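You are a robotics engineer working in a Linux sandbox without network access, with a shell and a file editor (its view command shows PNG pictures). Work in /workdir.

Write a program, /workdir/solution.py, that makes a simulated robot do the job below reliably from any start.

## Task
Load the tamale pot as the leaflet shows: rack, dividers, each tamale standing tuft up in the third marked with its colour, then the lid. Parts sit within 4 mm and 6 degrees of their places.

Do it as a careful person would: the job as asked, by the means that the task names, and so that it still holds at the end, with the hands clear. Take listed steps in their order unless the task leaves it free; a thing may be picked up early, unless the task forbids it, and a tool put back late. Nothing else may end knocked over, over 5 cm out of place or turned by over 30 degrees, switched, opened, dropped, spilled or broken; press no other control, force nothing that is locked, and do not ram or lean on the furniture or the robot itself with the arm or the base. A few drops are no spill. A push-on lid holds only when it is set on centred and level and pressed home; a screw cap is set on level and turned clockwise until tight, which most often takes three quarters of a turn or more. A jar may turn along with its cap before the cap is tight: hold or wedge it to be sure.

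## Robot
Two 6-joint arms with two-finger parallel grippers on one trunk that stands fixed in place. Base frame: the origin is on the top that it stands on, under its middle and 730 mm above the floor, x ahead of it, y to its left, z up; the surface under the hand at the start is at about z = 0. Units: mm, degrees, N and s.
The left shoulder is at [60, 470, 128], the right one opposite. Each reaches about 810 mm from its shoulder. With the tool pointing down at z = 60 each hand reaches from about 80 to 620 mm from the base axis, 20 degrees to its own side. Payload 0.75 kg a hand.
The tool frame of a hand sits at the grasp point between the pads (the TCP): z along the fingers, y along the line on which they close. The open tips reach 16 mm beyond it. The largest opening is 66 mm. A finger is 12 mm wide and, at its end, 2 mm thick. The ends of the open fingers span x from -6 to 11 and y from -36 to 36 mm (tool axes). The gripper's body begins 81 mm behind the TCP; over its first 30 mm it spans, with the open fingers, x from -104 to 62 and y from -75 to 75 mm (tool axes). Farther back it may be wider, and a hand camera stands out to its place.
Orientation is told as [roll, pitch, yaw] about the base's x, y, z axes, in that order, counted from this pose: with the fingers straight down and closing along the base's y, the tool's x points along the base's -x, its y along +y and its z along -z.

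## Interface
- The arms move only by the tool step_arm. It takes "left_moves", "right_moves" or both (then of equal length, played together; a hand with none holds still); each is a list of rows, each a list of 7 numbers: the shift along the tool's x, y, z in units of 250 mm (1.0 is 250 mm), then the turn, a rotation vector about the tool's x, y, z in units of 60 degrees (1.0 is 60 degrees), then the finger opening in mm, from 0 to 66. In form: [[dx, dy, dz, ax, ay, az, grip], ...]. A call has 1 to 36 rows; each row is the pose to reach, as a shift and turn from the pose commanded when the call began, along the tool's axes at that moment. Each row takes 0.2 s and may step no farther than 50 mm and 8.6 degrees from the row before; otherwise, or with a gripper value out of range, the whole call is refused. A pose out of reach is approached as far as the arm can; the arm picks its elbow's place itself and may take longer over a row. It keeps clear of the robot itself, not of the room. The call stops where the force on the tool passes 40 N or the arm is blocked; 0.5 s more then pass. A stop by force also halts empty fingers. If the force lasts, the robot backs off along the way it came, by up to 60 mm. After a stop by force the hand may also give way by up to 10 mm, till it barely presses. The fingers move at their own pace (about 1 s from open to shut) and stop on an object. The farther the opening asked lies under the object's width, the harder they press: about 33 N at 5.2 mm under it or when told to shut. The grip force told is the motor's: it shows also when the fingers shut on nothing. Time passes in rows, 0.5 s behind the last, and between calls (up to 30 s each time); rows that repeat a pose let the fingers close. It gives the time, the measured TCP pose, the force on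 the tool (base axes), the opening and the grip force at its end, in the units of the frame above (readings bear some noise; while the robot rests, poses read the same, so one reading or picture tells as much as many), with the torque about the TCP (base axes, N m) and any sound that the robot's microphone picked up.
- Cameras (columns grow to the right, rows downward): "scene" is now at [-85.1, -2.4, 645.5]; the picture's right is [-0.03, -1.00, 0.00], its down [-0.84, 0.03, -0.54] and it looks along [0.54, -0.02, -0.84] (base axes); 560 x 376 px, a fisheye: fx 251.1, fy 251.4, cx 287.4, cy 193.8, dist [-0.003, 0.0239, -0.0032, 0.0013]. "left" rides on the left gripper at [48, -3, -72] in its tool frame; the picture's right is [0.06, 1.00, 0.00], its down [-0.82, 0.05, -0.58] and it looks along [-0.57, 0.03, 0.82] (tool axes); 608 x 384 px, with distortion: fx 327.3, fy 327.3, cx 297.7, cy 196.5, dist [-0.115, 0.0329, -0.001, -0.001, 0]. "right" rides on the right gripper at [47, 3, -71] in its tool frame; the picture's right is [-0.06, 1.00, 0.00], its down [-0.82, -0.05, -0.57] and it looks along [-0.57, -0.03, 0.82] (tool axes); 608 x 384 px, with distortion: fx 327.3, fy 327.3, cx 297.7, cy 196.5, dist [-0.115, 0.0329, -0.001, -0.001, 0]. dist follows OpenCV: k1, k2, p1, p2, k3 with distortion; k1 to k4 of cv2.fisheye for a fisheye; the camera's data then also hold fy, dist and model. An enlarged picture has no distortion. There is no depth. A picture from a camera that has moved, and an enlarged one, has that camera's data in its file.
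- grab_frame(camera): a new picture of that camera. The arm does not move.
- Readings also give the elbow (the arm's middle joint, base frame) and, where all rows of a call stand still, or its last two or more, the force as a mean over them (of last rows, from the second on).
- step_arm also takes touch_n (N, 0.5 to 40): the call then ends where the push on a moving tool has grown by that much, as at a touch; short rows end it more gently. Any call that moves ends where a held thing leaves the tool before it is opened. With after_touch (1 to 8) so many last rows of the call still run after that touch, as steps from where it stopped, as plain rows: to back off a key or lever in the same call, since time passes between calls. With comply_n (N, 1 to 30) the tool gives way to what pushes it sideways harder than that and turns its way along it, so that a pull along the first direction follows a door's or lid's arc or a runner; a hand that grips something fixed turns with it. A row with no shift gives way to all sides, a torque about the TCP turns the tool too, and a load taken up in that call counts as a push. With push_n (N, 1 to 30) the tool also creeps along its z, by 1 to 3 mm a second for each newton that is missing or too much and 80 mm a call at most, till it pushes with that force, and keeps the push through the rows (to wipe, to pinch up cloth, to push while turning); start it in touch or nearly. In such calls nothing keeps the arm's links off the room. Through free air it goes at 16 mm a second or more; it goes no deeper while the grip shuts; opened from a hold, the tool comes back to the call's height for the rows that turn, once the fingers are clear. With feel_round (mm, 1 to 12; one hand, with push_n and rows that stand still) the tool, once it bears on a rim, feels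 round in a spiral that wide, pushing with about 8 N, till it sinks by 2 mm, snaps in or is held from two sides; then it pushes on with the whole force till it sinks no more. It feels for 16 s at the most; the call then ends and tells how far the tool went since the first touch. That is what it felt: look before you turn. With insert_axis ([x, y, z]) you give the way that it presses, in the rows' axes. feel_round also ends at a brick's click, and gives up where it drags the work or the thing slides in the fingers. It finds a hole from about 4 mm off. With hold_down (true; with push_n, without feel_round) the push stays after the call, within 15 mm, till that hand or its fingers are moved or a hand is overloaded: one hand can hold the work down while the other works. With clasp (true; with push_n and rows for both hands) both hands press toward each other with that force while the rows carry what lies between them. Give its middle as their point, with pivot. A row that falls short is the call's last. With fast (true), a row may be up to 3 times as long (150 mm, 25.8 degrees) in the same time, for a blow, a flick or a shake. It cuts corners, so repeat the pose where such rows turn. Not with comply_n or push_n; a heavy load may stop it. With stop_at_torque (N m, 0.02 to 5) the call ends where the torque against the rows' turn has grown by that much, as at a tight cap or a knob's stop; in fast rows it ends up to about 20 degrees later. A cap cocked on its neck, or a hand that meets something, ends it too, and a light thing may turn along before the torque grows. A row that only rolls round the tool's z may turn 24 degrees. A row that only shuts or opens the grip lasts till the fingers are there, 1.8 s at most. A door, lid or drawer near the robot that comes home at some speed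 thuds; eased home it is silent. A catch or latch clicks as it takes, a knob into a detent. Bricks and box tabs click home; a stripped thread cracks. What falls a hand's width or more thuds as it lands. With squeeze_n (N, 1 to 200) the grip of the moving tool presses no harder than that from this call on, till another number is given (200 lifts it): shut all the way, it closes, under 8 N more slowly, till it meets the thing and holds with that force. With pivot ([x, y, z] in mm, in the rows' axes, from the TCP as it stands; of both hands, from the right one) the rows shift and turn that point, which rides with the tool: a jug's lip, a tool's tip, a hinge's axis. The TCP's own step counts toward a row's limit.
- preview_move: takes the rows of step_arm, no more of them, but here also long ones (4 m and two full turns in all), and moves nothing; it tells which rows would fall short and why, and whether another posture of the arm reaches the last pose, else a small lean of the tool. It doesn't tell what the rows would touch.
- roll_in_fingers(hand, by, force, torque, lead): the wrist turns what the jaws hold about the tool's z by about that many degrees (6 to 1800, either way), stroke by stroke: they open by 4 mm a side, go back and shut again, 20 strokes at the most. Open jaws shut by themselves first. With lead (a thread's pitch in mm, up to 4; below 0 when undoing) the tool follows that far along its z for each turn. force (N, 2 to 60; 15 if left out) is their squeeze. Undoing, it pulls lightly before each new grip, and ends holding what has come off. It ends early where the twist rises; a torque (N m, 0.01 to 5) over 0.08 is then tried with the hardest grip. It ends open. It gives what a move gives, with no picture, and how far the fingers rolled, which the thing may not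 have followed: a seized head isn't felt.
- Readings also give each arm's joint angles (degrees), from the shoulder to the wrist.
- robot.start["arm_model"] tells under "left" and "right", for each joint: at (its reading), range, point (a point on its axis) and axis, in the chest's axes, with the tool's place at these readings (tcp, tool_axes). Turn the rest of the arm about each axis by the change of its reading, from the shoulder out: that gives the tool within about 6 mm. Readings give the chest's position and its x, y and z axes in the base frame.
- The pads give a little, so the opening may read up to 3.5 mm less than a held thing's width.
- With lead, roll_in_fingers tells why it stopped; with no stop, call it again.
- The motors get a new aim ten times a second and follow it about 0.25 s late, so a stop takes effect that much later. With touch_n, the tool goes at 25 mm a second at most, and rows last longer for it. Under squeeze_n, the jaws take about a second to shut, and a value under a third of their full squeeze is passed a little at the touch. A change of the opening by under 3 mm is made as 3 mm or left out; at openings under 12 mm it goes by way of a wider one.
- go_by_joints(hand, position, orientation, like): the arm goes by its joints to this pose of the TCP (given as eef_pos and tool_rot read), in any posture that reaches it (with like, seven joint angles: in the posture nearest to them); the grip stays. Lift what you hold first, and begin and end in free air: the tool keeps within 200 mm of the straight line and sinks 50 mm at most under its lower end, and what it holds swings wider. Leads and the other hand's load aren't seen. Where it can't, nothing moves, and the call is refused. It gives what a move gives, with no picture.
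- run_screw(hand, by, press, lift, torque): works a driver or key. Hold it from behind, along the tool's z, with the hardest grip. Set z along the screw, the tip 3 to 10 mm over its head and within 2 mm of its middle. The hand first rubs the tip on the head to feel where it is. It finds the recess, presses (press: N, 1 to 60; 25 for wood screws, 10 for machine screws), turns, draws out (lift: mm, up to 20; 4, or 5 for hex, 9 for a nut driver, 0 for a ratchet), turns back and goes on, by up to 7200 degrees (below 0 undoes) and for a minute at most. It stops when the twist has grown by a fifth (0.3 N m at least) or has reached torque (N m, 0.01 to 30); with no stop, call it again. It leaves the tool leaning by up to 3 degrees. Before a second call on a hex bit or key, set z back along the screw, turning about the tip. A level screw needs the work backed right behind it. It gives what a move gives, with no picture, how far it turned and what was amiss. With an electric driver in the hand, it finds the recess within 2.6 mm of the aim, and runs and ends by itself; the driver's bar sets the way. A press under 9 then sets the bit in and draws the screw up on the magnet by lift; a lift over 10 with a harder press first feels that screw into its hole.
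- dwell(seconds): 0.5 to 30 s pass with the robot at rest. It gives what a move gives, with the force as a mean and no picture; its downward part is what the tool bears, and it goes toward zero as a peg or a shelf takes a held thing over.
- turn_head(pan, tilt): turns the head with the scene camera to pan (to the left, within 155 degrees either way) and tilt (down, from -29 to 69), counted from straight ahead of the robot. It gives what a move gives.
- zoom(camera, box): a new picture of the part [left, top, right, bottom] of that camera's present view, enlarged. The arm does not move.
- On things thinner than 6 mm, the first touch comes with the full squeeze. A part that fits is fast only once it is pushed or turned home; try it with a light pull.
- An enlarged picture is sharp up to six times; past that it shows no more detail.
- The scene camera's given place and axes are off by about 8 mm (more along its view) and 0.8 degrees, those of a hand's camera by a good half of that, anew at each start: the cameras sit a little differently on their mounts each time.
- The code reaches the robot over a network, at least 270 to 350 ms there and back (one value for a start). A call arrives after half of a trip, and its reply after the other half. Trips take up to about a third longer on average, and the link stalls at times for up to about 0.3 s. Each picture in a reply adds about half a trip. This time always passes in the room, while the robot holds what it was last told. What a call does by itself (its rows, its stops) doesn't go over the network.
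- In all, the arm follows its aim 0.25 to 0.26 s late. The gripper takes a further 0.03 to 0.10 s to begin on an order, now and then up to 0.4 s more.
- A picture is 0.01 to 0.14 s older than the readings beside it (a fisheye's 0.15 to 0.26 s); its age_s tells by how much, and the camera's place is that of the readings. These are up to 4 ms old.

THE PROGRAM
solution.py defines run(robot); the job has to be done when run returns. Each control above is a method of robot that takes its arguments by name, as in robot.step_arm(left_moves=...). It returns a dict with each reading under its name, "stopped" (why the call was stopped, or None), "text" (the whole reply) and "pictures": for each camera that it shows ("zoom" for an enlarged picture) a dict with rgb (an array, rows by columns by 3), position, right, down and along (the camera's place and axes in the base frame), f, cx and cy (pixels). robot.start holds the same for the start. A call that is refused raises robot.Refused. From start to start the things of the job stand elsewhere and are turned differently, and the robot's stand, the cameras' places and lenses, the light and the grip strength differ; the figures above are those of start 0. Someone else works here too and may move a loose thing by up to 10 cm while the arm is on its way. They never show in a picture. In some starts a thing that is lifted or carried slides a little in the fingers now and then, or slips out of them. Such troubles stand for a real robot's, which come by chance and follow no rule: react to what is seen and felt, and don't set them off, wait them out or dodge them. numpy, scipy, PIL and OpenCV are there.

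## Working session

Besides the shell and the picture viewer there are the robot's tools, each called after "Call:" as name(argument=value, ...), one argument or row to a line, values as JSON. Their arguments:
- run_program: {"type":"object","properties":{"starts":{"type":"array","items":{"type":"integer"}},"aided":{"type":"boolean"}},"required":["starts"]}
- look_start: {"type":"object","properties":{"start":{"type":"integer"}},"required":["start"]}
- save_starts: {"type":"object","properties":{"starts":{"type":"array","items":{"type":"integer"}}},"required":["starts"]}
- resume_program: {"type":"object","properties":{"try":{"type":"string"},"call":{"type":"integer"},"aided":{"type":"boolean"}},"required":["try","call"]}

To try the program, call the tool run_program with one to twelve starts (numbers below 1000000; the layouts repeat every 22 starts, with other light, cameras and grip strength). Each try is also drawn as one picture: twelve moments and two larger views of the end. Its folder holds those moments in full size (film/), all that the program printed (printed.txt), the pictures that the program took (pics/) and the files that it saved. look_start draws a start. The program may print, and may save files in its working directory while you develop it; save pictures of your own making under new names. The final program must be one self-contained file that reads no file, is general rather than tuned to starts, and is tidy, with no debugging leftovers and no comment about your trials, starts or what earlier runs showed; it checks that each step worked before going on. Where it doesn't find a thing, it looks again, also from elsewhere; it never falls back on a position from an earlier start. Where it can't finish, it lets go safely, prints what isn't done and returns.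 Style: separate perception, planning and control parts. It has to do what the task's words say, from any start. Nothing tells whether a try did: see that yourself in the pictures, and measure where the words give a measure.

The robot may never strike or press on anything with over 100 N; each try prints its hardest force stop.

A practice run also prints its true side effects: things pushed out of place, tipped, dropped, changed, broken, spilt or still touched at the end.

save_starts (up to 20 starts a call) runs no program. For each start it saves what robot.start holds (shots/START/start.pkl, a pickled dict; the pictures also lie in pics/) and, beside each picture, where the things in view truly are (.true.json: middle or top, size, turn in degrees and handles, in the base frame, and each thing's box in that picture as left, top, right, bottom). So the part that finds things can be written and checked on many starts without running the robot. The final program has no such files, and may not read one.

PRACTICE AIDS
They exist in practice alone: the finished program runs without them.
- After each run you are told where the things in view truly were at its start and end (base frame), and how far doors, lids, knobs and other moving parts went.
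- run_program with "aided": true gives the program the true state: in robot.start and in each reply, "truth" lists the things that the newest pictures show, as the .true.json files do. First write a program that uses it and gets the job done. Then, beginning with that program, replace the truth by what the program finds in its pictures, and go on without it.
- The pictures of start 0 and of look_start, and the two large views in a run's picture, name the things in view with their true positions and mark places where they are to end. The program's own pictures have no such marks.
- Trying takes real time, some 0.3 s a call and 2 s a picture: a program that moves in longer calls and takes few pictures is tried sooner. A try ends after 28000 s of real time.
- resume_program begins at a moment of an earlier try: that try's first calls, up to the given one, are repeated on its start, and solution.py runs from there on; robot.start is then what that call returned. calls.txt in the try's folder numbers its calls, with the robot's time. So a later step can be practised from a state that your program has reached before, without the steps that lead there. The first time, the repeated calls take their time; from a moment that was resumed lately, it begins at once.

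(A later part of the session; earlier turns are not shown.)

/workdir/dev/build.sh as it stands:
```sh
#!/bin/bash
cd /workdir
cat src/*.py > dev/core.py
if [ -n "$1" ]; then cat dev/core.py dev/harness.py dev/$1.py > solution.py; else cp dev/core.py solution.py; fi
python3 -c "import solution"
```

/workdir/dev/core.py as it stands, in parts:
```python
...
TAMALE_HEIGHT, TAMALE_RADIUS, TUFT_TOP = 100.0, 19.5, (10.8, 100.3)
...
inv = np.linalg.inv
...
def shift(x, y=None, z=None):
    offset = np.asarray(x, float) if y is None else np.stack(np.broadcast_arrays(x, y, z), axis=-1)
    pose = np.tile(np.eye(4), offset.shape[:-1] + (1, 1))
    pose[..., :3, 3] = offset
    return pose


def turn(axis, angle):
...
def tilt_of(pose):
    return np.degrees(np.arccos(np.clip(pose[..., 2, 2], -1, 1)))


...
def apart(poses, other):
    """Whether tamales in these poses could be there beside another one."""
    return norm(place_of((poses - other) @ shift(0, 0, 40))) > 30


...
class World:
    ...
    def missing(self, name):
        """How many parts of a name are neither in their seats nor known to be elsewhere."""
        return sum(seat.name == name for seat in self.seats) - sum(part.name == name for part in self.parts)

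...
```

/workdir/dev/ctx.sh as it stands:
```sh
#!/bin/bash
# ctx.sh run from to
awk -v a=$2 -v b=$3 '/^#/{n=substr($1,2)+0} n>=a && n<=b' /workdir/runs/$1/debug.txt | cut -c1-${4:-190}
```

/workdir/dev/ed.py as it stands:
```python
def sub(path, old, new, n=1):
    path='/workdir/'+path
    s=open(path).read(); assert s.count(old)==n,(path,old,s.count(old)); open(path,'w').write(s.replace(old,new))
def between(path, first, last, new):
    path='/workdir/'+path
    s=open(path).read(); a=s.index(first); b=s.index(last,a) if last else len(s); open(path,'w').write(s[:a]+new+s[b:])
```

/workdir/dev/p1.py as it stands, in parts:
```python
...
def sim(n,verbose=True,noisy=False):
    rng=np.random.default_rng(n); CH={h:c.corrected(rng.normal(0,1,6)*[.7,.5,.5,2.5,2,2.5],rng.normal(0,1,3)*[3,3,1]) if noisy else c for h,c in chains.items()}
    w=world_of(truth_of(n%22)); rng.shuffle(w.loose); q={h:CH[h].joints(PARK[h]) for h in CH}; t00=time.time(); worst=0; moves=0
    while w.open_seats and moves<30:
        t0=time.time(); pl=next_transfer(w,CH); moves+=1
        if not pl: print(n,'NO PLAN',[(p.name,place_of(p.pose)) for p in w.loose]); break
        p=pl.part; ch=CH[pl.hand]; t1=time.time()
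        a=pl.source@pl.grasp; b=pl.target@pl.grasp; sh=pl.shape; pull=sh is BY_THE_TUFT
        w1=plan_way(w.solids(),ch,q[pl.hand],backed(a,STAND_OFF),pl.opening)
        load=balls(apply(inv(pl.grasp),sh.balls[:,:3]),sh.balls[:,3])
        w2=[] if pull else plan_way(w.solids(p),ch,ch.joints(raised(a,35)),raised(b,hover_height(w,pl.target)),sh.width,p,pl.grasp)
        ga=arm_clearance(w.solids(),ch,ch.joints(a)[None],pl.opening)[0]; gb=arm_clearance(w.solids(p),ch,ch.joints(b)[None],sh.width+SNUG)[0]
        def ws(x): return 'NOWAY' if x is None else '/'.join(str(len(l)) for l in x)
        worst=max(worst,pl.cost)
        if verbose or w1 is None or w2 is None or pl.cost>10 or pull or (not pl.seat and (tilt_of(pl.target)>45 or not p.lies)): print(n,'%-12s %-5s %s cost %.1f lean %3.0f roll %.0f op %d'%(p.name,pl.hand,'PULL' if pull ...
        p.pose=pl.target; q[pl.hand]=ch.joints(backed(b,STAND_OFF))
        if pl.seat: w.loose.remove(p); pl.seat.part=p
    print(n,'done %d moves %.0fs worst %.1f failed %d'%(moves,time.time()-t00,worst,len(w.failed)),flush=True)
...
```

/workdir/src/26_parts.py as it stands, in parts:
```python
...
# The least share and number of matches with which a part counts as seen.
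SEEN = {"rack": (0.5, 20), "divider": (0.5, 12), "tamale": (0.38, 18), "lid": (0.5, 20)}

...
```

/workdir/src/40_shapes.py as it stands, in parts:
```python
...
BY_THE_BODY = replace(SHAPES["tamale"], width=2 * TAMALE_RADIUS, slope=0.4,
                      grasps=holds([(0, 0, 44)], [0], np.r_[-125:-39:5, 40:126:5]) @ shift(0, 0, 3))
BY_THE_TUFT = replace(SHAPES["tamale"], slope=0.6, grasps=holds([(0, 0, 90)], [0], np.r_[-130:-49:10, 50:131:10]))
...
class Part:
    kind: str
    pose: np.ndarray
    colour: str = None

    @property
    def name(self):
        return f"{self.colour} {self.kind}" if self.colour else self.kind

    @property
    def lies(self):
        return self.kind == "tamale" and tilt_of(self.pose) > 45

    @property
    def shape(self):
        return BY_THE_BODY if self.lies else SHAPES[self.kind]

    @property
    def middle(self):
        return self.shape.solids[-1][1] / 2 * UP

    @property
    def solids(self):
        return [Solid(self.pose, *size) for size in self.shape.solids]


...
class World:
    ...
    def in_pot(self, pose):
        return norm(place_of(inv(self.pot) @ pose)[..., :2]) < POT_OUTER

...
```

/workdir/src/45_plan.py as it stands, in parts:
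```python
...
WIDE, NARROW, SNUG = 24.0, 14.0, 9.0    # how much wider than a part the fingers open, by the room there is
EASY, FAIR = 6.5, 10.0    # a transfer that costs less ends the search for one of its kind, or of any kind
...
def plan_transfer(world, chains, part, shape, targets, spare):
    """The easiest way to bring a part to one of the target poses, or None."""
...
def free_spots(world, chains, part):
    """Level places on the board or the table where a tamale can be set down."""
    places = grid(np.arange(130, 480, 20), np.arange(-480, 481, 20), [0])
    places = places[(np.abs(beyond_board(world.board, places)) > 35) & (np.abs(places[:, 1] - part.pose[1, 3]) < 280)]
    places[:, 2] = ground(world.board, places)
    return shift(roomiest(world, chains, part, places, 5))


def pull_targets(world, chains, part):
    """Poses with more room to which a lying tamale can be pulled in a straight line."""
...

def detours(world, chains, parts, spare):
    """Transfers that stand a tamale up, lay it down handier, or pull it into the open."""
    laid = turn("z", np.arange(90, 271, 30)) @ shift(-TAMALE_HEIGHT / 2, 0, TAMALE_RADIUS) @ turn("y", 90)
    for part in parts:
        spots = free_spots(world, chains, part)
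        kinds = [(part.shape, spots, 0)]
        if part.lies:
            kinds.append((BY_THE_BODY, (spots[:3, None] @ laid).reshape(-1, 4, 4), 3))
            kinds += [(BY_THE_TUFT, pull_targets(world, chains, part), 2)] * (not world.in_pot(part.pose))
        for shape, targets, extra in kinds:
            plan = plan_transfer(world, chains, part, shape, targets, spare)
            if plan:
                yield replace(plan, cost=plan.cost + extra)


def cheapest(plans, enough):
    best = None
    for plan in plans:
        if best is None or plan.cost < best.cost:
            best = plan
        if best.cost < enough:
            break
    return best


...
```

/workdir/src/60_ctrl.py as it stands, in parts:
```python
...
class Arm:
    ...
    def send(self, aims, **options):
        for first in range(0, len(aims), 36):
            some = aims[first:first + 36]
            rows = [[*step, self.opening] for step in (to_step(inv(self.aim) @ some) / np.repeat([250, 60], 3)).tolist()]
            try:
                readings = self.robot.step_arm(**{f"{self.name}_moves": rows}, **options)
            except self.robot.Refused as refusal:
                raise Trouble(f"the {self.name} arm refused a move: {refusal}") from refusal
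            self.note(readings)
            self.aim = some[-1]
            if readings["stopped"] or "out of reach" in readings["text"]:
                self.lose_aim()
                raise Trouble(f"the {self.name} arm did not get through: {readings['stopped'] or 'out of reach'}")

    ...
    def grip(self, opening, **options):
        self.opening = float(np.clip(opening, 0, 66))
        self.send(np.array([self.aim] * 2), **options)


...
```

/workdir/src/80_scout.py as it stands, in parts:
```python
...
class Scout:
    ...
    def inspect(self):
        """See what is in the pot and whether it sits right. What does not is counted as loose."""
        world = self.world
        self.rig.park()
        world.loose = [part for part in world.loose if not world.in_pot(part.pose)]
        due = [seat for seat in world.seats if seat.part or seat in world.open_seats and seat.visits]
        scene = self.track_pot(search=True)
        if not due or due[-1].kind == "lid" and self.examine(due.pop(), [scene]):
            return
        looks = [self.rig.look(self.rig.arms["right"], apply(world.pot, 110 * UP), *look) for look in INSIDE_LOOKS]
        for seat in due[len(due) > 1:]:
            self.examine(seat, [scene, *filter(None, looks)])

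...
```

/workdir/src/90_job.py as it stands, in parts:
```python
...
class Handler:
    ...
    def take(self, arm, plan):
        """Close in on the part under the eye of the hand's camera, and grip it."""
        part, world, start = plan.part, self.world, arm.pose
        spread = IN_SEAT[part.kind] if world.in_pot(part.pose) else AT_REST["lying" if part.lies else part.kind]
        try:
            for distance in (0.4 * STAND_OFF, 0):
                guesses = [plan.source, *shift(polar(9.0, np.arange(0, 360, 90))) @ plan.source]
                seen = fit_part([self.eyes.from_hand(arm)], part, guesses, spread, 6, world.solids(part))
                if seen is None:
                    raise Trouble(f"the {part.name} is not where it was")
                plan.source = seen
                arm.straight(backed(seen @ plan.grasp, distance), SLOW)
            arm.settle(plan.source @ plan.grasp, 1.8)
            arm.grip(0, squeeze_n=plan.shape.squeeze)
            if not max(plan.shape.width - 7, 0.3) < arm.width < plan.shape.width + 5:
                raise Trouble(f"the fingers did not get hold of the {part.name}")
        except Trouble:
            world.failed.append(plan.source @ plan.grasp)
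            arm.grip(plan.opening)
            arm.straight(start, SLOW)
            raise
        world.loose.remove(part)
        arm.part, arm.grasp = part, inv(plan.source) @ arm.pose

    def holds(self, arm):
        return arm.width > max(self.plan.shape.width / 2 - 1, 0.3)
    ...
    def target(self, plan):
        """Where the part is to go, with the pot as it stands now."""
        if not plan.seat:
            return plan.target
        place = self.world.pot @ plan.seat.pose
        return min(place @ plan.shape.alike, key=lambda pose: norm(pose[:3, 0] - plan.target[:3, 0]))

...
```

View /tmp/m.png

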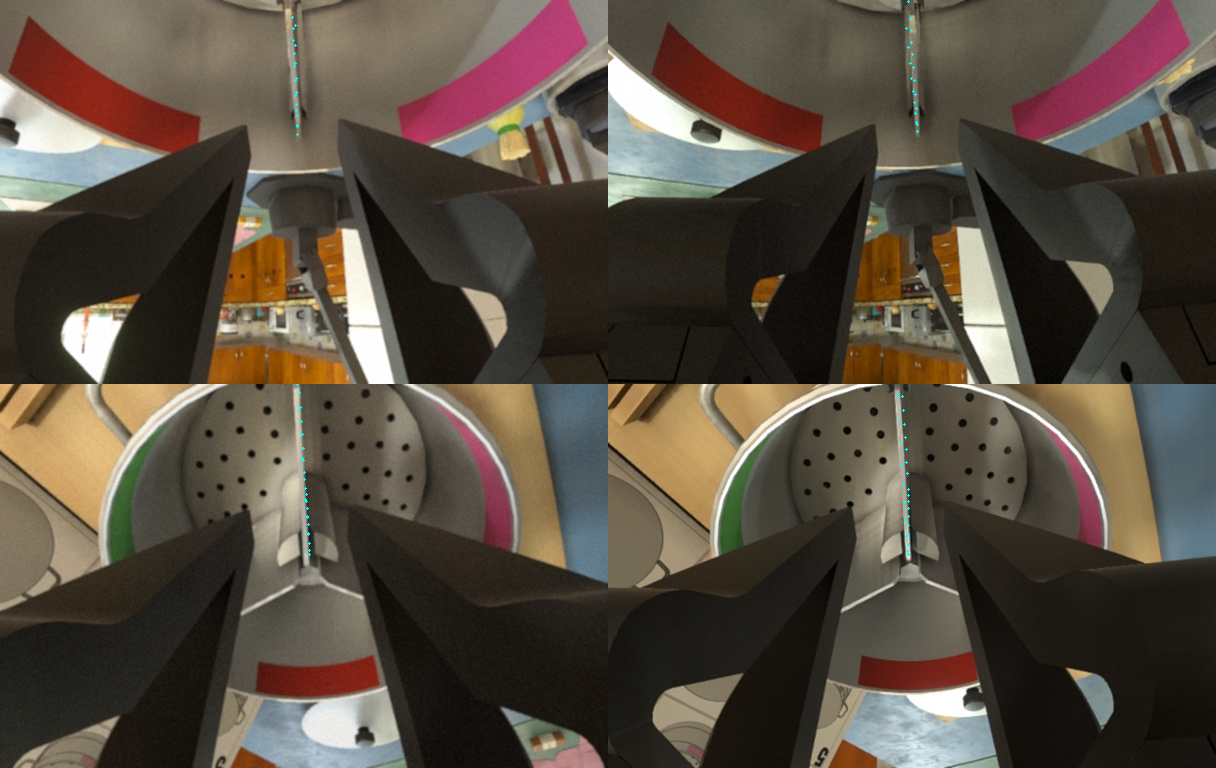

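```bash
cd /workdir && export OMP_NUM_THREADS=1 && python3 - <<'E'
import sys; sys.path.insert(0,'dev')
from ed import *
sub('src/26_parts.py','"divider": (0.5, 12)','"divider": (0.5, 8)')
sub('src/80_scout.py','''        due = [seat for seat in world.seats if seat.part or seat in world.open_seats and seat.visits]
''','''        doubtful = [seat for seat in world.open_seats if seat.visits and world.missing(seat.name)]
        due = [seat for seat in world.seats if seat.part or seat in doubtful]
''')
E
dev/build.sh none
```

```text
(no output)
```

Call:
run_program(
  starts=[22,23,25,26,27,29,30,41,42,43],
  aided=true,
)

```text
start 22: the program ran to its end; ended at 918 s after 572 calls; force stops 0; side effects: none; picture: runs/021_start22/film.png
truly, at the start (base frame, mm): steaming rack middle [200.0, 234.0, 61.0], turned -173.0 degrees; divider middle [447.0, -170.0, 58.0], turned 0.0 degrees; divider middle [447.0, -240.0, 58.0], turned 0.0 degrees; divider middle [447.0, -310.0, 58.0], turned 0.0 degrees; green tamale middle [313.0, -466.0, 19.0], turned -179.0 degrees; green tamale middle [76.0, -336.0, 20.0], turned 90.0 degrees; green tamale middle [309.0, -312.0, 59.0], turned -20.0 degrees; red tamale middle [122.0, -119.0, 50.0], turned -177.0 degrees; red tamale middle [477.0, -85.0, 59.0], turned 92.0 degrees; red tamale middle [474.0, -378.0, 59.0], turned 99.0 degrees; pink tamale middle [61.0, -251.0, 50.0], turned 36.0 degrees; pink tamale middle [263.0, -248.0, 59.0], turned -169.0 degrees; pink tamale middle [342.0, -242.0, 59.0], turned -74.0 degrees; tamale pot lid middle [485.0, 336.0, 31.0], turned 13.0 degrees; milk fudge middle [230.0, 701.0, 9.0], turned 176.0 degrees
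truly, at the end (base frame, mm): tamale pot lid middle [332.0, 0.0, 166.0], turned -29.0 degrees; milk fudge middle [230.0, 701.0, 9.0], turned 176.0 degrees; coconut bar middle [90.0, 691.0, 9.0], turned -175.0 degrees; pink gift box right inner wall middle [120.0, 768.0, 1.0], turned to 0.0 degrees (shut 90.0, open 0.0); pink gift box right lid wing middle [280.0, 839.0, 1.0], turned to 0.0 degrees (shut 90.0, open 0.0); pink gift box right back ear middle [198.0, 829.0, 1.0], turned to 0.0 degrees (shut 90.0, open 0.0)
truly, parts that move: pink gift box right inner wall turns from 90 (shut) to 0 (open) degrees: 0 at the start, 0 to 0 on the way, 0 at the end; pink gift box right lid wing turns from 90 (shut) to 0 (open) degrees: 0 at the start, 0 to 0 on the way, 0 at the end; pink gift box right back ear turns from 90 (shut) to 0 (open) degrees: 0 at the start, 0 to 0 on the way, 0 at the end
Setback: the right arm did not get through: stopped in row 5 (right hand): the held thing left the tool; the commanded pose is now the measured one
Setback: the right arm did not get through: out of reach
Done: the pot is loaded and the lid is on.

start 23: the program ran to its end; ended at 938 s after 620 calls; force stops 0; side effects: none; picture: runs/021_start23/film.png
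truly, at the start (base frame, mm): steaming rack middle [249.0, 213.0, 63.0], turned -90.0 degrees; divider middle [447.0, -170.0, 58.0], turned 0.0 degrees; divider middle [447.0, -240.0, 58.0], turned 0.0 degrees; divider middle [447.0, -310.0, 58.0], turned 0.0 degrees; green tamale middle [193.0, 55.0, 59.0], turned 25.0 degrees; green tamale middle [85.0, -97.0, 20.0], turned -89.0 degrees; green tamale middle [202.0, -473.0, 19.0], turned 0.0 degrees; red tamale middle [271.0, -179.0, 59.0], turned -20.0 degrees; red tamale middle [484.0, 81.0, 59.0], turned -4.0 degrees; red tamale middle [440.0, -376.0, 59.0], turned -53.0 degrees; pink tamale middle [64.0, -185.0, 50.0], turned -97.0 degrees; pink tamale middle [257.0, -335.0, 59.0], turned 145.0 degrees; pink tamale middle [599.0, -337.0, 19.0], turned 94.0 degrees; tamale pot lid middle [420.0, 290.0, 31.0], turned -90.0 degrees; milk fudge middle [230.0, 701.0, 9.0], turned 176.0 degrees
truly, at the end (base frame, mm): tamale pot lid middle [332.0, -1.0, 166.0], turned -120.0 degrees; milk fudge middle [230.0, 701.0, 9.0], turned 176.0 degrees; coconut bar middle [90.0, 691.0, 9.0], turned -175.0 degrees; pink gift box right inner wall middle [120.0, 768.0, 1.0], turned to 0.0 degrees (shut 90.0, open 0.0); pink gift box right lid wing middle [280.0, 839.0, 1.0], turned to 0.0 degrees (shut 90.0, open 0.0); pink gift box right back ear middle [198.0, 829.0, 1.0], turned to 0.0 degrees (shut 90.0, open 0.0)
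truly, parts that move: pink gift box right inner wall turns from 90 (shut) to 0 (open) degrees: 0 at the start, 0 to 0 on the way, 0 at the end; pink gift box right lid wing turns from 90 (shut) to 0 (open) degrees: 0 at the start, 0 to 0 on the way, 0 at the end; pink gift box right back ear turns from 90 (shut) to 0 (open) degrees: 0 at the start, 0 to 0 on the way, 0 at the end
Setback: the right arm did not get through: stopped in row 5 (right hand): the held thing left the tool; the commanded pose is now the measured one
Done: the pot is loaded and the lid is on.

start 25: the program ran to its end; ended at 896 s after 615 calls; force stops 0; side effects: none; picture: runs/021_start25/film.png
truly, at the start (base frame, mm): steaming rack middle [198.0, 280.0, 61.0], turned 177.0 degrees; divider middle [447.0, -170.0, 58.0], turned 0.0 degrees; divider middle [447.0, -240.0, 58.0], turned 0.0 degrees; divider middle [447.0, -310.0, 58.0], turned 0.0 degrees; green tamale middle [79.0, -55.0, 19.0], turned 89.0 degrees; green tamale middle [160.0, 45.0, 59.0], turned -142.0 degrees; green tamale middle [81.0, -162.0, 50.0], turned -66.0 degrees; red tamale middle [249.0, -376.0, 59.0], turned 91.0 degrees; red tamale middle [478.0, -118.0, 59.0], turned -14.0 degrees; red tamale middle [359.0, -252.0, 59.0], turned -100.0 degrees; pink tamale middle [176.0, -256.0, 59.0], turned 154.0 degrees; pink tamale middle [260.0, -263.0, 59.0], turned -62.0 degrees; pink tamale middle [458.0, -372.0, 59.0], turned -180.0 degrees; tamale pot lid middle [498.0, 351.0, 31.0], turned 0.0 degrees; milk fudge middle [230.0, 701.0, 9.0], turned 176.0 degrees; coconut bar middle [90.0, 691.0, 9.0], turned -175.0 degrees
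truly, at the end (base frame, mm): tamale pot lid middle [333.0, -4.0, 166.0], turned -41.0 degrees; milk fudge middle [230.0, 701.0, 9.0], turned 176.0 degrees; coconut bar middle [90.0, 691.0, 9.0], turned -175.0 degrees; pink gift box right inner wall middle [120.0, 768.0, 1.0], turned to 0.0 degrees (shut 90.0, open 0.0); pink gift box right lid wing middle [280.0, 839.0, 1.0], turned to 0.0 degrees (shut 90.0, open 0.0); pink gift box right back ear middle [198.0, 829.0, 1.0], turned to 0.0 degrees (shut 90.0, open 0.0)
truly, parts that move: pink gift box right inner wall turns from 90 (shut) to 0 (open) degrees: 0 at the start, 0 to 0 on the way, 0 at the end; pink gift box right lid wing turns from 90 (shut) to 0 (open) degrees: 0 at the start, 0 to 0 on the way, 0 at the end; pink gift box right back ear turns from 90 (shut) to 0 (open) degrees: 0 at the start, 0 to 0 on the way, 0 at the end
Setback: the right arm did not get through: stopped in row 6 (right hand): the held thing left the tool; the commanded pose is now the measured one
Done: the pot is loaded and the lid is on.

start 26: the program ran to its end; ended at 719 s after 477 calls; force stops 0; side effects: none; picture: runs/021_start26/film.png
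truly, at the start (base frame, mm): steaming rack middle [198.0, 292.0, 61.0], turned -78.0 degrees; divider middle [447.0, -170.0, 58.0], turned 0.0 degrees; divider middle [447.0, -240.0, 58.0], turned 0.0 degrees; divider middle [447.0, -310.0, 58.0], turned 0.0 degrees; green tamale middle [205.0, -118.0, 59.0], turned -3.0 degrees; green tamale middle [202.0, -378.0, 59.0], turned 139.0 degrees; green tamale middle [266.0, -218.0, 59.0], turned 35.0 degrees; red tamale middle [127.0, 35.0, 50.0], turned -12.0 degrees; red tamale middle [342.0, -172.0, 59.0], turned 98.0 degrees; red tamale middle [347.0, -366.0, 59.0], turned -30.0 degrees; pink tamale middle [163.0, -286.0, 59.0], turned -88.0 degrees; pink tamale middle [84.0, -191.0, 19.0], turned -92.0 degrees; pink tamale middle [315.0, -288.0, 59.0], turned -34.0 degrees; tamale pot lid middle [420.0, 290.0, 31.0], turned -90.0 degrees; milk fudge middle [230.0, 701.0, 9.0], turned 176.0 degrees
truly, at the end (base frame, mm): tamale pot lid middle [333.0, -2.0, 166.0], turned -120.0 degrees; milk fudge middle [230.0, 701.0, 9.0], turned 176.0 degrees; coconut bar middle [90.0, 691.0, 9.0], turned -175.0 degrees; pink gift box right inner wall middle [120.0, 768.0, 1.0], turned to 0.0 degrees (shut 90.0, open 0.0); pink gift box right lid wing middle [280.0, 839.0, 1.0], turned to 0.0 degrees (shut 90.0, open 0.0); pink gift box right back ear middle [198.0, 829.0, 1.0], turned to 0.0 degrees (shut 90.0, open 0.0)
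truly, parts that move: pink gift box right inner wall turns from 90 (shut) to 0 (open) degrees: 0 at the start, 0 to 0 on the way, 0 at the end; pink gift box right lid wing turns from 90 (shut) to 0 (open) degrees: 0 at the start, 0 to 0 on the way, 0 at the end; pink gift box right back ear turns from 90 (shut) to 0 (open) degrees: 0 at the start, 0 to 0 on the way, 0 at the end
Done: the pot is loaded and the lid is on.

start 27: the program ran to its end; ended at 799 s after 498 calls; force stops 0; side effects: none; picture: runs/021_start27/film.png
truly, at the start (base frame, mm): steaming rack middle [181.0, 281.0, 61.0], turned 154.0 degrees; divider middle [447.0, -170.0, 58.0], turned 0.0 degrees; divider middle [447.0, -240.0, 58.0], turned 0.0 degrees; divider middle [447.0, -310.0, 58.0], turned 0.0 degrees; green tamale middle [116.0, -7.0, 50.0], turned -61.0 degrees; green tamale middle [15.0, -159.0, 50.0], turned 105.0 degrees; green tamale middle [230.0, -467.0, 19.0], turned -179.0 degrees; red tamale middle [67.0, -75.0, 50.0], turned 99.0 degrees; red tamale middle [342.0, -172.0, 59.0], turned 98.0 degrees; red tamale middle [502.0, -361.0, 59.0], turned 34.0 degrees; pink tamale middle [218.0, -292.0, 59.0], turned 119.0 degrees; pink tamale middle [200.0, -224.0, 59.0], turned -121.0 degrees; pink tamale middle [329.0, -337.0, 59.0], turned -87.0 degrees; tamale pot lid middle [465.0, 363.0, 31.0], turned -28.0 degrees; milk fudge middle [230.0, 701.0, 9.0], turned 176.0 degrees
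truly, at the end (base frame, mm): tamale pot lid middle [332.0, -1.0, 166.0], turned -68.0 degrees; milk fudge middle [230.0, 701.0, 9.0], turned 176.0 degrees; coconut bar middle [90.0, 691.0, 9.0], turned -175.0 degrees; pink gift box right inner wall middle [120.0, 768.0, 1.0], turned to 0.0 degrees (shut 90.0, open 0.0); pink gift box right lid wing middle [280.0, 839.0, 1.0], turned to 0.0 degrees (shut 90.0, open 0.0)
truly, parts that move: pink gift box right inner wall turns from 90 (shut) to 0 (open) degrees: 0 at the start, 0 to 0 on the way, 0 at the end; pink gift box right lid wing turns from 90 (shut) to 0 (open) degrees: 0 at the start, 0 to 0 on the way, 0 at the end
Done: the pot is loaded and the lid is on.

start 29: the program ran to its end; ended at 19 s after 26 calls; force stops 0; side effects: none; picture: runs/021_start29/film.png
truly, at the start (base frame, mm): steaming rack middle [249.0, 213.0, 63.0], turned -90.0 degrees; divider middle [447.0, -170.0, 58.0], turned 0.0 degrees; divider middle [447.0, -240.0, 58.0], turned 0.0 degrees; divider middle [447.0, -310.0, 58.0], turned 0.0 degrees; green tamale middle [118.0, -203.0, 50.0], turned 110.0 degrees; green tamale middle [189.0, -120.0, 59.0], turned 58.0 degrees; green tamale middle [118.0, -307.0, 50.0], turned -89.0 degrees; red tamale middle [265.0, -468.0, 20.0], turned -180.0 degrees; red tamale middle [350.0, -196.0, 59.0], turned -160.0 degrees; red tamale middle [443.0, -375.0, 59.0], turned -148.0 degrees; pink tamale middle [66.0, -77.0, 50.0], turned 46.0 degrees; pink tamale middle [82.0, 70.0, 19.0], turned -88.0 degrees; pink tamale middle [318.0, -292.0, 59.0], turned -10.0 degrees; tamale pot lid middle [492.0, 359.0, 31.0], turned 71.0 degrees; milk fudge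 middle [230.0, 701.0, 9.0], turned 176.0 degrees
truly, at the end (base frame, mm): steaming rack middle [249.0, 213.0, 63.0], turned -90.0 degrees; divider middle [447.0, -170.0, 58.0], turned 0.0 degrees; divider middle [447.0, -240.0, 58.0], turned 0.0 degrees; divider middle [447.0, -310.0, 58.0], turned 0.0 degrees; green tamale middle [118.0, -203.0, 50.0], turned 110.0 degrees; green tamale middle [189.0, -120.0, 59.0], turned 58.0 degrees; green tamale middle [118.0, -307.0, 50.0], turned -89.0 degrees; red tamale middle [265.0, -468.0, 20.0], turned -180.0 degrees; red tamale middle [350.0, -196.0, 59.0], turned -160.0 degrees; red tamale middle [443.0, -375.0, 59.0], turned -148.0 degrees; pink tamale middle [66.0, -77.0, 50.0], turned 46.0 degrees; pink tamale middle [82.0, 70.0, 19.0], turned -88.0 degrees; pink tamale middle [318.0, -292.0, 59.0], turned -10.0 degrees; tamale pot lid middle [492.0, 359.0, 31.0], turned 71.0 degrees; milk fudge middle [230.0, 701.0, 9.0], turned 176.0 degrees
Setback: the left arm refused a move: 66.1 is not a number from 0 to 66
Setback: the left arm refused a move: 66.1 is not a number from 0 to 66
Setback: the left arm refused a move: 66.1 is not a number from 0 to 66
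Setback: the left arm refused a move: 66.1 is not a number from 0 to 66
Setback: the left arm refused a move: 66.1 is not a number from 0 to 66
Setback: the left arm refused a move: 66.1 is not a number from 0 to 66
Setback: the left arm refused a move: 66.1 is not a number from 0 to 66
Setback: the left arm refused a move: 66.1 is not a number from 0 to 66
Setback: the left arm refused a move: 66.1 is not a number from 0 to 66
Setback: the left arm refused a move: 66.1 is not a number from 0 to 66
Setback: the left arm refused a move: 66.1 is not a number from 0 to 66
Setback: the left arm refused a move: 66.1 is not a number from 0 to 66
Not done, not in place: everything

start 30: the program ran to its end; ended at 2233 s after 1625 calls; force stops 0; side effects: none; picture: runs/021_start30/film.png
truly, at the start (base frame, mm): steaming rack middle [165.0, 263.0, 61.0], turned 162.0 degrees; divider middle [447.0, -170.0, 58.0], turned 0.0 degrees; divider middle [447.0, -240.0, 58.0], turned 0.0 degrees; divider middle [447.0, -310.0, 58.0], turned 0.0 degrees; green tamale middle [190.0, -122.0, 59.0], turned 119.0 degrees; green tamale middle [33.0, -204.0, 50.0], turned 174.0 degrees; green tamale middle [262.0, -473.0, 19.0], turned 5.0 degrees; red tamale middle [273.0, -242.0, 59.0], turned -52.0 degrees; red tamale middle [342.0, -172.0, 59.0], turned 98.0 degrees; red tamale middle [528.0, -470.0, 20.0], turned 179.0 degrees; pink tamale middle [172.0, -319.0, 59.0], turned -103.0 degrees; pink tamale middle [193.0, -252.0, 59.0], turned -55.0 degrees; pink tamale middle [342.0, -242.0, 59.0], turned -74.0 degrees; tamale pot lid middle [420.0, 290.0, 31.0], turned -90.0 degrees; milk fudge middle [230.0, 701.0, 9.0], turned 176.0 degrees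; tamale pot middle [332.0, -2.0, 80.0], turned -90.0 degrees
truly, at the end (base frame, mm): steaming rack middle [333.0, -2.0, 67.0], turned 150.0 degrees; divider middle [309.0, -44.0, 88.0], turned 59.0 degrees; divider middle [309.0, 39.0, 88.0], turned 120.0 degrees; divider middle [379.0, -2.0, 88.0], turned 0.0 degrees; green tamale middle [324.0, -68.0, 89.0], turned 129.0 degrees; green tamale middle [390.0, -28.0, 89.0], turned 93.0 degrees; green tamale middle [353.0, -39.0, 89.0], turned 87.0 degrees; red tamale middle [394.0, 25.0, 89.0], turned -47.0 degrees; red tamale middle [322.0, 63.0, 89.0], turned 88.0 degrees; red tamale middle [446.0, -482.0, 19.0], turned 90.0 degrees; pink tamale middle [292.0, -2.0, 89.0], turned -93.0 degrees; pink tamale middle [280.0, 37.0, 89.0], turned -4.0 degrees; pink tamale middle [279.0, -41.0, 89.0], turned -71.0 degrees; tamale pot lid middle [420.0, 290.0, 31.0], turned -90.0 degrees; milk fudge middle [230.0, 701.0, 9.0], turned 176.0 degrees; coconut bar middle [90.0, 691.0, 9.0], turned -175.0 degrees
Setback: no red tamale is within reach
Setback: no red tamale is within reach
Setback: no red tamale is within reach
Setback: no red tamale is within reach
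Setback: no red tamale is within reach
Setback: no red tamale is within reach
Setback: no red tamale is within reach
Setback: no red tamale is within reach
Setback: no red tamale is within reach
Setback: no red tamale is within reach
Setback: no red tamale is within reach
Setback: no red tamale is within reach
Not done, not in place: red tamale, lid

start 41: the program ran to its end; ended at 845 s after 560 calls; force stops 0; side effects: none; picture: runs/021_start41/film.png
truly, at the start (base frame, mm): steaming rack middle [249.0, 213.0, 63.0], turned -90.0 degrees; divider middle [447.0, -170.0, 58.0], turned 0.0 degrees; divider middle [447.0, -240.0, 58.0], turned 0.0 degrees; divider middle [447.0, -310.0, 58.0], turned 0.0 degrees; green tamale middle [173.0, 72.0, 59.0], turned -4.0 degrees; green tamale middle [6.0, -263.0, 50.0], turned -138.0 degrees; green tamale middle [254.0, -327.0, 59.0], turned -150.0 degrees; red tamale middle [90.0, -54.0, 50.0], turned 115.0 degrees; red tamale middle [483.0, -113.0, 59.0], turned 88.0 degrees; red tamale middle [342.0, -312.0, 59.0], turned 145.0 degrees; pink tamale middle [94.0, -297.0, 50.0], turned -152.0 degrees; pink tamale middle [82.0, 105.0, 50.0], turned 44.0 degrees; pink tamale middle [287.0, -470.0, 20.0], turned 1.0 degrees; tamale pot lid middle [420.0, 290.0, 31.0], turned -90.0 degrees; milk fudge middle [230.0, 701.0, 9.0], turned 176.0 degrees; tamale pot middle [332.0, -2.0, 80.0], turned -90.0 degrees
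truly, at the end (base frame, mm): tamale pot lid middle [333.0, -2.0, 166.0], turned -119.0 degrees; milk fudge middle [230.0, 701.0, 9.0], turned 176.0 degrees; coconut bar middle [90.0, 691.0, 9.0], turned -175.0 degrees; pink gift box right lid wing middle [280.0, 839.0, 1.0], turned to 0.0 degrees (shut 90.0, open 0.0); pink gift box right inner wall middle [120.0, 768.0, 1.0], turned to 0.0 degrees (shut 90.0, open 0.0); pink gift box right back ear middle [198.0, 829.0, 1.0], turned to 0.0 degrees (shut 90.0, open 0.0)
truly, parts that move: pink gift box right lid wing turns from 90 (shut) to 0 (open) degrees: 0 at the start, 0 to 0 on the way, 0 at the end; pink gift box right inner wall turns from 90 (shut) to 0 (open) degrees: 0 at the start, 0 to 0 on the way, 0 at the end; pink gift box right back ear turns from 90 (shut) to 0 (open) degrees: 0 at the start, 0 to 0 on the way, 0 at the end
Done: the pot is loaded and the lid is on.

start 42: the program ran to its end; ended at 19 s after 26 calls; force stops 0; side effects: none; picture: runs/021_start42/film.png
truly, at the start (base frame, mm): steaming rack middle [249.0, 213.0, 63.0], turned -90.0 degrees; divider middle [447.0, -170.0, 58.0], turned 0.0 degrees; divider middle [447.0, -240.0, 58.0], turned 0.0 degrees; divider middle [447.0, -310.0, 58.0], turned 0.0 degrees; green tamale middle [79.0, -138.0, 20.0], turned -91.0 degrees; green tamale middle [74.0, 65.0, 50.0], turned -41.0 degrees; green tamale middle [-6.0, -269.0, 50.0], turned 6.0 degrees; red tamale middle [279.0, -381.0, 59.0], turned 0.0 degrees; red tamale middle [354.0, -172.0, 59.0], turned 40.0 degrees; red tamale middle [498.0, -381.0, 59.0], turned -176.0 degrees; pink tamale middle [179.0, -54.0, 59.0], turned -134.0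 degrees; pink tamale middle [227.0, -173.0, 59.0], turned 99.0 degrees; pink tamale middle [342.0, -242.0, 59.0], turned -74.0 degrees; tamale pot lid middle [501.0, 330.0, 31.0], turned -84.0 degrees; milk fudge middle [230.0, 701.0, 9.0], turned 176.0 degrees; tamale pot middle [332.0, -2.0, 80.0], turned -90.0 degrees
truly, at the end (base frame, mm): steaming rack middle [249.0, 213.0, 63.0], turned -90.0 degrees; divider middle [447.0, -170.0, 58.0], turned 0.0 degrees; divider middle [447.0, -240.0, 58.0], turned 0.0 degrees; divider middle [447.0, -310.0, 58.0], turned 0.0 degrees; green tamale middle [79.0, -138.0, 20.0], turned -91.0 degrees; green tamale middle [74.0, 65.0, 50.0], turned -41.0 degrees; green tamale middle [-6.0, -269.0, 50.0], turned 6.0 degrees; red tamale middle [279.0, -381.0, 59.0], turned 0.0 degrees; red tamale middle [354.0, -172.0, 59.0], turned 40.0 degrees; red tamale middle [498.0, -381.0, 59.0], turned -176.0 degrees; pink tamale middle [179.0, -54.0, 59.0], turned -134.0 degrees; pink tamale middle [227.0, -173.0, 59.0], turned 99.0 degrees; pink tamale middle [342.0, -242.0, 59.0], turned -74.0 degrees; tamale pot lid middle [501.0, 330.0, 31.0], turned -84.0 degrees; milk fudge middle [230.0, 701.0, 9.0], turned 176.0 degrees; tamale pot middle [332.0, -2.0, 80.0], turned -90.0 degrees
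Setback: the left arm refused a move: 66.1 is not a number from 0 to 66
Setback: the left arm refused a move: 66.1 is not a number from 0 to 66
Setback: the left arm refused a move: 66.1 is not a number from 0 to 66
Setback: the left arm refused a move: 66.1 is not a number from 0 to 66
Setback: the left arm refused a move: 66.1 is not a number from 0 to 66
Setback: the left arm refused a move: 66.1 is not a number from 0 to 66
Setback: the left arm refused a move: 66.1 is not a number from 0 to 66
Setback: the left arm refused a move: 66.1 is not a number from 0 to 66
Setback: the left arm refused a move: 66.1 is not a number from 0 to 66
Setback: the left arm refused a move: 66.1 is not a number from 0 to 66
Setback: the left arm refused a move: 66.1 is not a number from 0 to 66
Setback: the left arm refused a move: 66.1 is not a number from 0 to 66
Not done, not in place: everything

start 43: the program ran to its end; ended at 801 s after 513 calls; force stops 0; side effects: none; picture: runs/021_start43/film.png
truly, at the start (base frame, mm): steaming rack middle [166.0, 261.0, 61.0], turned -106.0 degrees; divider middle [447.0, -170.0, 58.0], turned 0.0 degrees; divider middle [447.0, -240.0, 58.0], turned 0.0 degrees; divider middle [447.0, -310.0, 58.0], turned 0.0 degrees; green tamale middle [175.0, 35.0, 59.0], turned -49.0 degrees; green tamale middle [235.0, -176.0, 59.0], turned 108.0 degrees; green tamale middle [230.0, -246.0, 59.0], turned -99.0 degrees; red tamale middle [73.0, -251.0, 20.0], turned -90.0 degrees; red tamale middle [394.0, -467.0, 19.0], turned -176.0 degrees; pink tamale middle [207.0, -382.0, 59.0], turned 18.0 degrees; pink tamale middle [68.0, -71.0, 50.0], turned 121.0 degrees; pink tamale middle [344.0, -331.0, 59.0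], turned -57.0 degrees; tamale pot lid middle [420.0, 290.0, 31.0], turned -90.0 degrees; milk fudge middle [230.0, 701.0, 9.0], turned 176.0 degrees; tamale pot middle [332.0, -2.0, 80.0], turned -90.0 degrees; steamer board middle [337.0, -2.0, 14.0], turned -90.0 degrees
truly, at the end (base frame, mm): tamale pot lid middle [332.0, -2.0, 166.0], turned -130.0 degrees; milk fudge middle [230.0, 701.0, 9.0], turned 176.0 degrees; coconut bar middle [90.0, 691.0, 9.0], turned -175.0 degrees; pink gift box right inner wall middle [120.0, 768.0, 1.0], turned to 0.0 degrees (shut 90.0, open 0.0); pink gift box right lid wing middle [280.0, 839.0, 1.0], turned to 0.0 degrees (shut 90.0, open 0.0)
truly, parts that move: pink gift box right inner wall turns from 90 (shut) to 0 (open) degrees: 0 at the start, 0 to 0 on the way, 0 at the end; pink gift box right lid wing turns from 90 (shut) to 0 (open) degrees: 0 at the start, 0 to 0 on the way, 0 at the end
Done: the pot is loaded and the lid is on.
```

```bash
cd /workdir; for s in 22 23 25; do echo == $s; n=$(grep -m1 "left the tool" runs/021_start$s/debug.txt | sed 's/.*call \([0-9]*\).*/\1/'); dev/ctx.sh 021_start$s $((n-8)) $((n+1)) 170; grep "SURVEY\|INSPECTED" runs/021_start$s/debug.txt | sed -n 2,3p | cut -c1-330; done; echo; grep -n "short by" runs/021_start22/debug.txt | cut -c1-200; echo == 30; grep "TAKE" runs/021_start30/debug.txt | sed -n 12,24p | cut -c1-150
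```

```text
== 22
#383 609s     travel right [ 310. -515.   74.] miss [ 0.4 -0.2  0.6] w 63.5
#384 609s   pot v138 145 0.91 [ 0.2  0.7 -0.2]
#385 609s   fit49 take green tamale 78 0.85 x1 d [ 3.9 -0.3  0.5  0.4  1.6  0. ] true [ 313. -466.   19.] err [-1.5  2.1 -3.1] tilt 91.5/90
#386 612s     straight z 39 miss [ 0.4 -0.9  0.1] [-0.3 -0.   0.1] w 63.5 F [ 0.7 -0.8  2.5]
#387 612s   fit50 take green tamale 68 0.74 x1 d [-0.3  0.4  0.1  0.1  0.8 -0. ] true [ 313. -466.   19.] err [-1.1  2.  -2.8] tilt 92.3/90
#388 615s     straight z 20 miss [ 0.7 -0.9 -0.1] [-0.  -0.1 -0.1] w 63.5 F [ 0.7 -0.9  3.2]
#389 618s   grip 0 {'squeeze_n': 6} width 36.7 force 3.2
   [call 390 stopped: stopped in row 5 (right hand): the held thing left the tool; the commanded pose is now the measured one]
#390 621s !! Setback: the right arm did not get through: stopped in row 5 (right hand): the held thing left the tool; the commanded pose is now the measured one
#408 651s INSPECTED xxxxxxxxxx.x.. []
#423 659s SURVEY lid [483 335  32]; green tamale [ 299 -463   19] lies; green tamale [  75 -336   20] lies MISSING -
== 23
#416 618s     travel right [ 371. -527.   69.] miss [-0.2 -1.4 -0.4] w 63.6
#417 618s   pot v143 148 0.93 [-0.3 -0.1 -0. ]
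#418 618s   fit55 take pink tamale 87 0.95 x1 d [ 0.5  0.  -0.9  0.1  0.9  0. ] true [ 375. -477.   19.] err [-3.2  1.8 -4.3] tilt 91.2/90
#419 621s     straight z 38 miss [ 0.5 -0.2  0.3] [-0.4  0.1  0.2] w 63.6 F [-0.2 -1.   1.6]
#420 621s   fit56 take pink tamale 79 0.86 x1 d [-0.2  0.1  0.4 -0.1  0.5  0. ] true [ 375. -477.   19.] err [-3.1  1.4 -4.1] tilt 91.7/90
#421 623s     straight z 19 miss [ 0.4 -0.6 -0.3] [ 0.2  0.  -0.1] w 63.6 F [ 1.2 -2.   2.4]
#422 627s   grip 0 {'squeeze_n': 6} width 36.1 force 5.4
   [call 423 stopped: stopped in row 5 (right hand): the held thing left the tool; the commanded pose is now the measured one]
#423 630s !! Setback: the right arm did not get through: stopped in row 5 (right hand): the held thing left the tool; the commanded pose is now the measured one
#436 652s INSPECTED xxxxxx.xxx.x.. []
#451 660s SURVEY lid [417 288  33]; pink tamale [ 375 -475   19] lies; green tamale [ 259 -472   20] lies; green tamale [  34 -187   19] lies MISSING -
== 25
#170 255s     travel right [ 444. -173.  173.] miss [ 1.  -1.  -1.1] w 25.7
#171 255s   pot v65 157 0.98 [-0.2 -0.3 -0. ]
#172 255s   fit17 take divider 17 0.94 x1 d [ 0.  -1.   0.   0.1  0.   0.1] true [ 447. -170.   58.] err [-1.4 -1.3  0.1] tilt 1.9/2 dyaw 0.0
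#173 258s     straight z 131 miss [-0.3  0.2 -2.8] [-0.3  0.1  0.1] w 25.7 F [1.1 1.9 2.4]
#174 258s   fit18 take divider 18 0.86 x1 d [ 0.2 -0.1  0.1 -0.   0.   0.1] true [ 447. -170.   58.] err [-1.2 -1.3  0.1] tilt 1.9/2 dyaw 0.1
#175 260s     straight z 103 miss [-0.3  1.1  0.7] [-0.  0. -0.] w 25.7 F [-0.1  0.7  2.7]
#176 262s   grip 0 {'squeeze_n': 30} width 1.0 force 28.5
   [call 177 stopped: stopped in row 6 (right hand): the held thing left the tool; the commanded pose is now the measured one]
#177 264s !! Setback: the right arm did not get through: stopped in row 6 (right hand): the held thing left the tool; the commanded pose is now the measured one
#190 286s INSPECTED xxx........... []
#206 292s SURVEY lid [496 350  32]; divider [ 444 -170   58]; red tamale [ 358 -252   59]; red tamale [ 248 -376   59]; pink tamale [ 175 -256   59]; pink tamale [ 457 -372   59]; pink tamale [ 259 -263   59]; green tamale [159  45  59]; green tamale [ 79 -55  19] lies; red tamale [ 477 -118   59]; green tamale [  80 -161   50] 

310:   [call 395: right hand out of reach, approached as far as the arm can: row 1 (row 1: the arm can't take that pose from this posture; short by 0.0 mm and 4.0 degrees)]
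== 30
#385 559s TAKE green tamale right  cost 4.2 lean 45 [ 257. -421.   19.] -> [ 450. -460.    0.]
#404 592s TAKE green tamale right  cost 4.4 lean 15 [ 449. -456.   -2.] -> [351. -37.  38.]
#429 629s TAKE red tamale right  cost 7.2 lean 90 [ 528. -417.   20.] -> [ 500. -480.   20.]
#448 660s TAKE red tamale right  cost 7.4 lean 90 [ 499. -479.   18.] -> [ 500. -480.   20.]
#468 688s TAKE red tamale right  cost 7.3 lean 90 [ 499. -480.   18.] -> [ 500. -480.   20.]
#487 713s TAKE red tamale right  cost 7.3 lean 90 [ 498. -480.   18.] -> [ 500. -480.   20.]
#506 738s TAKE red tamale right  cost 7.3 lean 90 [ 499. -479.   18.] -> [ 500. -480.   20.]
#526 765s TAKE red tamale right  cost 7.3 lean 90 [ 500. -480.   18.] -> [ 500. -480.   20.]
#546 791s TAKE red tamale right  cost 7.3 lean 90 [ 499. -480.   18.] -> [ 500. -480.   20.]
#565 817s TAKE red tamale right  cost 7.3 lean 90 [ 499. -480.   18.] -> [ 500. -480.   20.]
#584 842s TAKE red tamale right  cost 7.3 lean 90 [ 498. -479.   18.] -> [ 500. -480.   20.]
#604 868s TAKE red tamale right  cost 7.3 lean 90 [ 499. -479.   18.] -> [ 500. -480.   20.]
#623 894s TAKE red tamale right  cost 7.3 lean 90 [ 499. -479.   18.] -> [ 500. -480.   20.]
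```

```bash
cd /workdir && export OMP_NUM_THREADS=1 && python3 - <<'E'
import sys; sys.path.insert(0,'dev')
from ed import *
between('src/45_plan.py','def detours','def cheapest','''def lay_targets(world, chains, part, spots):
    """Poses in which a tamale can be laid on one of the spots such that it is easy to stand up."""
    laid = turn("z", np.arange(90, 271, 30)) @ shift(-TAMALE_HEIGHT / 2, 0, TAMALE_RADIUS) @ turn("y", 90)
    targets = []
    for spot, pose in itertools.product(spots, laid):
        moved = replace(part, pose=spot @ pose)
        after = replace(world, loose=[moved if other is part else other for other in world.loose])
        plan = plan_transfer(after, chains, moved, BY_THE_BODY, spot[None], WIDE)
        if plan and plan.cost < EASY:
            targets.append(moved.pose)
    return np.reshape(targets, (-1, 4, 4))


def detours(world, chains, parts, spare):
    """Transfers that stand a tamale up, lay it down handier, or pull it into the open."""

    def ways(part):
        spots = free_spots(world, chains, part)
        yield part.shape, spots, 0
        if part.lies:
            yield BY_THE_BODY, lay_targets(world, chains, part, spots[:3]), 3
        if part.lies and not world.in_pot(part.pose):
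            yield BY_THE_TUFT, pull_targets(world, chains, part), 2

    for part in parts:
        for shape, targets, extra in ways(part):
            for former in (part.pose, *part.trail):
                targets = targets[apart(targets, former) | (targets[:, :3, 2] @ former[:3, 2] < 0.9)]
            plan = plan_transfer(world, chains, part, shape, targets, spare)
            if plan:
                yield replace(plan, cost=plan.cost + extra)


''')
sub('src/40_shapes.py','''    pose: np.ndarray
    colour: str = None

    @property
    def name''','''    pose: np.ndarray
    colour: str = None
    trail: tuple = ()    # the poses from which it has been taken

    @property
    def name''')
sub('src/90_job.py','''        world.loose.remove(part)
        arm.part, arm.grasp = part, inv(plan.source) @ arm.pose
''','''        world.loose.remove(part)
        part.trail += (plan.source,)
        arm.part, arm.grasp = part, inv(plan.source) @ arm.pose
''')
sub('src/60_ctrl.py','''            rows = [[*step, self.opening] for step in''','''            opening = float(np.clip(self.opening, 0, 66))
            rows = [[*step, opening] for step in''')
sub('src/60_ctrl.py','self.opening = float(np.clip(opening, 0, 66))\n        self.send','self.opening = opening\n        self.send')
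sub('dev/p1.py','p.pose=pl.target;','p.trail+=(p.pose,); p.pose=pl.target@(np.eye(4) if not noisy or pl.seat else shift(*rng.normal(0,2,2),0) if tilt_of(pl.target)<45 else np.eye(4));')
E
dev/build.sh none; cd dev; (python3 p1.py q $(seq 22 43) > /tmp/a.txt 2>&1 & python3 p1.py q $(seq 44 65) > /tmp/b.txt 2>&1; wait); cat /tmp/a.txt /tmp/b.txt | grep -v "done 1[4-7] moves.*failed [01]" | cut -c1-150
```

```text
22 green tamale right PULL cost 8.5 lean  80 roll 20 op 45 [ 126. -336.   20.] 4.5 -> [  80. -297.   20.] 12.2 53  8.9 0.1
23 pink tamale  right lay cost 7.3 lean  90 roll 0 op 63 [ 549. -340.   19.] 9.0 -> [ 290. -330.   28.] 9.5 42/8 53 8.0 0.2
23 green tamale right PULL cost 7.5 lean  50 roll 10 op 45 [ 202. -423.   19.] 5.6 -> [ 302. -423.   19.] 10.4 67  8.1 0.1
23 done 19 moves 29s worst 8.7 failed 0
25 green tamale right lay cost 7.4 lean  90 roll 0 op 63 [129. -56.  19.] 9.0 -> [ 313. -215.   28.] 9.5 49 42 8.9 0.1
29 pink tamale  left  lay cost 7.4 lean  95 roll 0 op 63 [132.  72.  19.] 8.6 -> [313. 215.  28.] 9.1 69 40 9.0 0.2
30 red tamale   right lay cost 7.3 lean  90 roll 0 op 63 [ 529. -420.   20.] 10.0 -> [ 333. -235.   28.] 9.5 47 54 7.2 0.1
31 green tamale right stand cost 4.1 lean  35 roll 0 op 45 [90. 27.  0.] 6.8 -> [ 210. -200.    9.] 30.0 43 33 1.6 0.1
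34 green tamale right PULL cost 7.7 lean  50 roll 10 op 45 [ 122. -309.   20.] 4.9 -> [  76. -271.   20.] 11.4 70  8.6 0.2
35 red tamale   right lay cost 7.2 lean  90 roll 0 op 63 [ 543. -352.   19.] 9.0 -> [ 290. -330.   28.] 9.5 44 51 7.5 0.2
35 green tamale right lay cost 9.9 lean 100 roll 10 op 63 [ 230. -416.   19.] 2.7 -> [ 333. -255.   28.] 8.8 42 8/36 8.1 0.1
35 done 18 moves 25s worst 9.9 failed 0
37 pink tamale  right PULL cost 9.1 lean  80 roll 20 op 45 [ 207. -428.   19.] 3.5 -> [ 301. -394.   19.] 11.2 35  7.0 0.1
37 done 19 moves 20s worst 9.1 failed 0
39 red tamale   right PULL cost 7.2 lean  50 roll 0 op 45 [ 214. -416.   19.] 4.6 -> [ 314. -416.   19.] 10.4 61  7.5 0.1
39 red tamale   left  stand cost 14.4 lean  30 roll 0 op 35 [470.   0.   9.] 1.0 -> [230. 220.   9.] 30.0 20 13/71/24 3.2 0.6
39 done 18 moves 24s worst 14.4 failed 3
44 green tamale right PULL cost 11.2 lean 100 roll 30 op 45 [ 126. -336.   20.] 1.3 -> [ 143. -238.   20.] 12.2 57  17.0 0.1
45 green tamale right PULL cost 7.4 lean  50 roll 10 op 45 [ 202. -423.   19.] 6.0 -> [ 302. -423.   19.] 10.4 68  7.9 0.1
45 pink tamale  right lay cost 7.3 lean  90 roll 0 op 63 [ 549. -340.   19.] 9.0 -> [ 290. -330.   28.] 9.5 40 53 6.5 0.1
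45 done 19 moves 27s worst 8.7 failed 0
47 green tamale right lay cost 7.5 lean 100 roll 0 op 63 [129. -56.  19.] 8.3 -> [ 313. -215.   28.] 8.8 45 39 9.2 0.2
51 pink tamale  left  lay cost 7.4 lean  90 roll 0 op 63 [132.  72.  19.] 9.0 -> [313. 215.  28.] 9.5 70 42 9.4 0.2
52 red tamale   right lay cost 7.2 lean  90 roll 0 op 63 [ 529. -420.   20.] 10.0 -> [ 333. -255.   28.] 9.5 46 52 7.4 0.1
54 red tamale   right stand cost 6.1 lean  35 roll 0 op 45 [462. -48.   9.] 5.2 -> [ 210. -280.    9.] 30.0 42 24/49 1.1 0.3
56 green tamale right PULL cost 7.0 lean  50 roll 10 op 45 [ 122. -309.   20.] 7.4 -> [  76. -271.   20.] 11.4 69  8.1 0.2
57 red tamale   right lay cost 7.4 lean  90 roll 0 op 63 [ 543. -352.   19.] 9.0 -> [ 315. -303.   28.] 9.5 44 59 7.7 0.2
59 pink tamale  right PULL cost 11.7 lean  90 roll 30 op 45 [ 207. -428.   19.] 0.9 -> [ 301. -394.   19.] 12.0 47  13.2 0.1
59 done 19 moves 34s worst 11.7 failed 0
61 red tamale   right PULL cost 7.8 lean  50 roll 10 op 45 [ 214. -416.   19.] 4.7 -> [ 274. -416.   19.] 10.4 69  8.3 0.1
```

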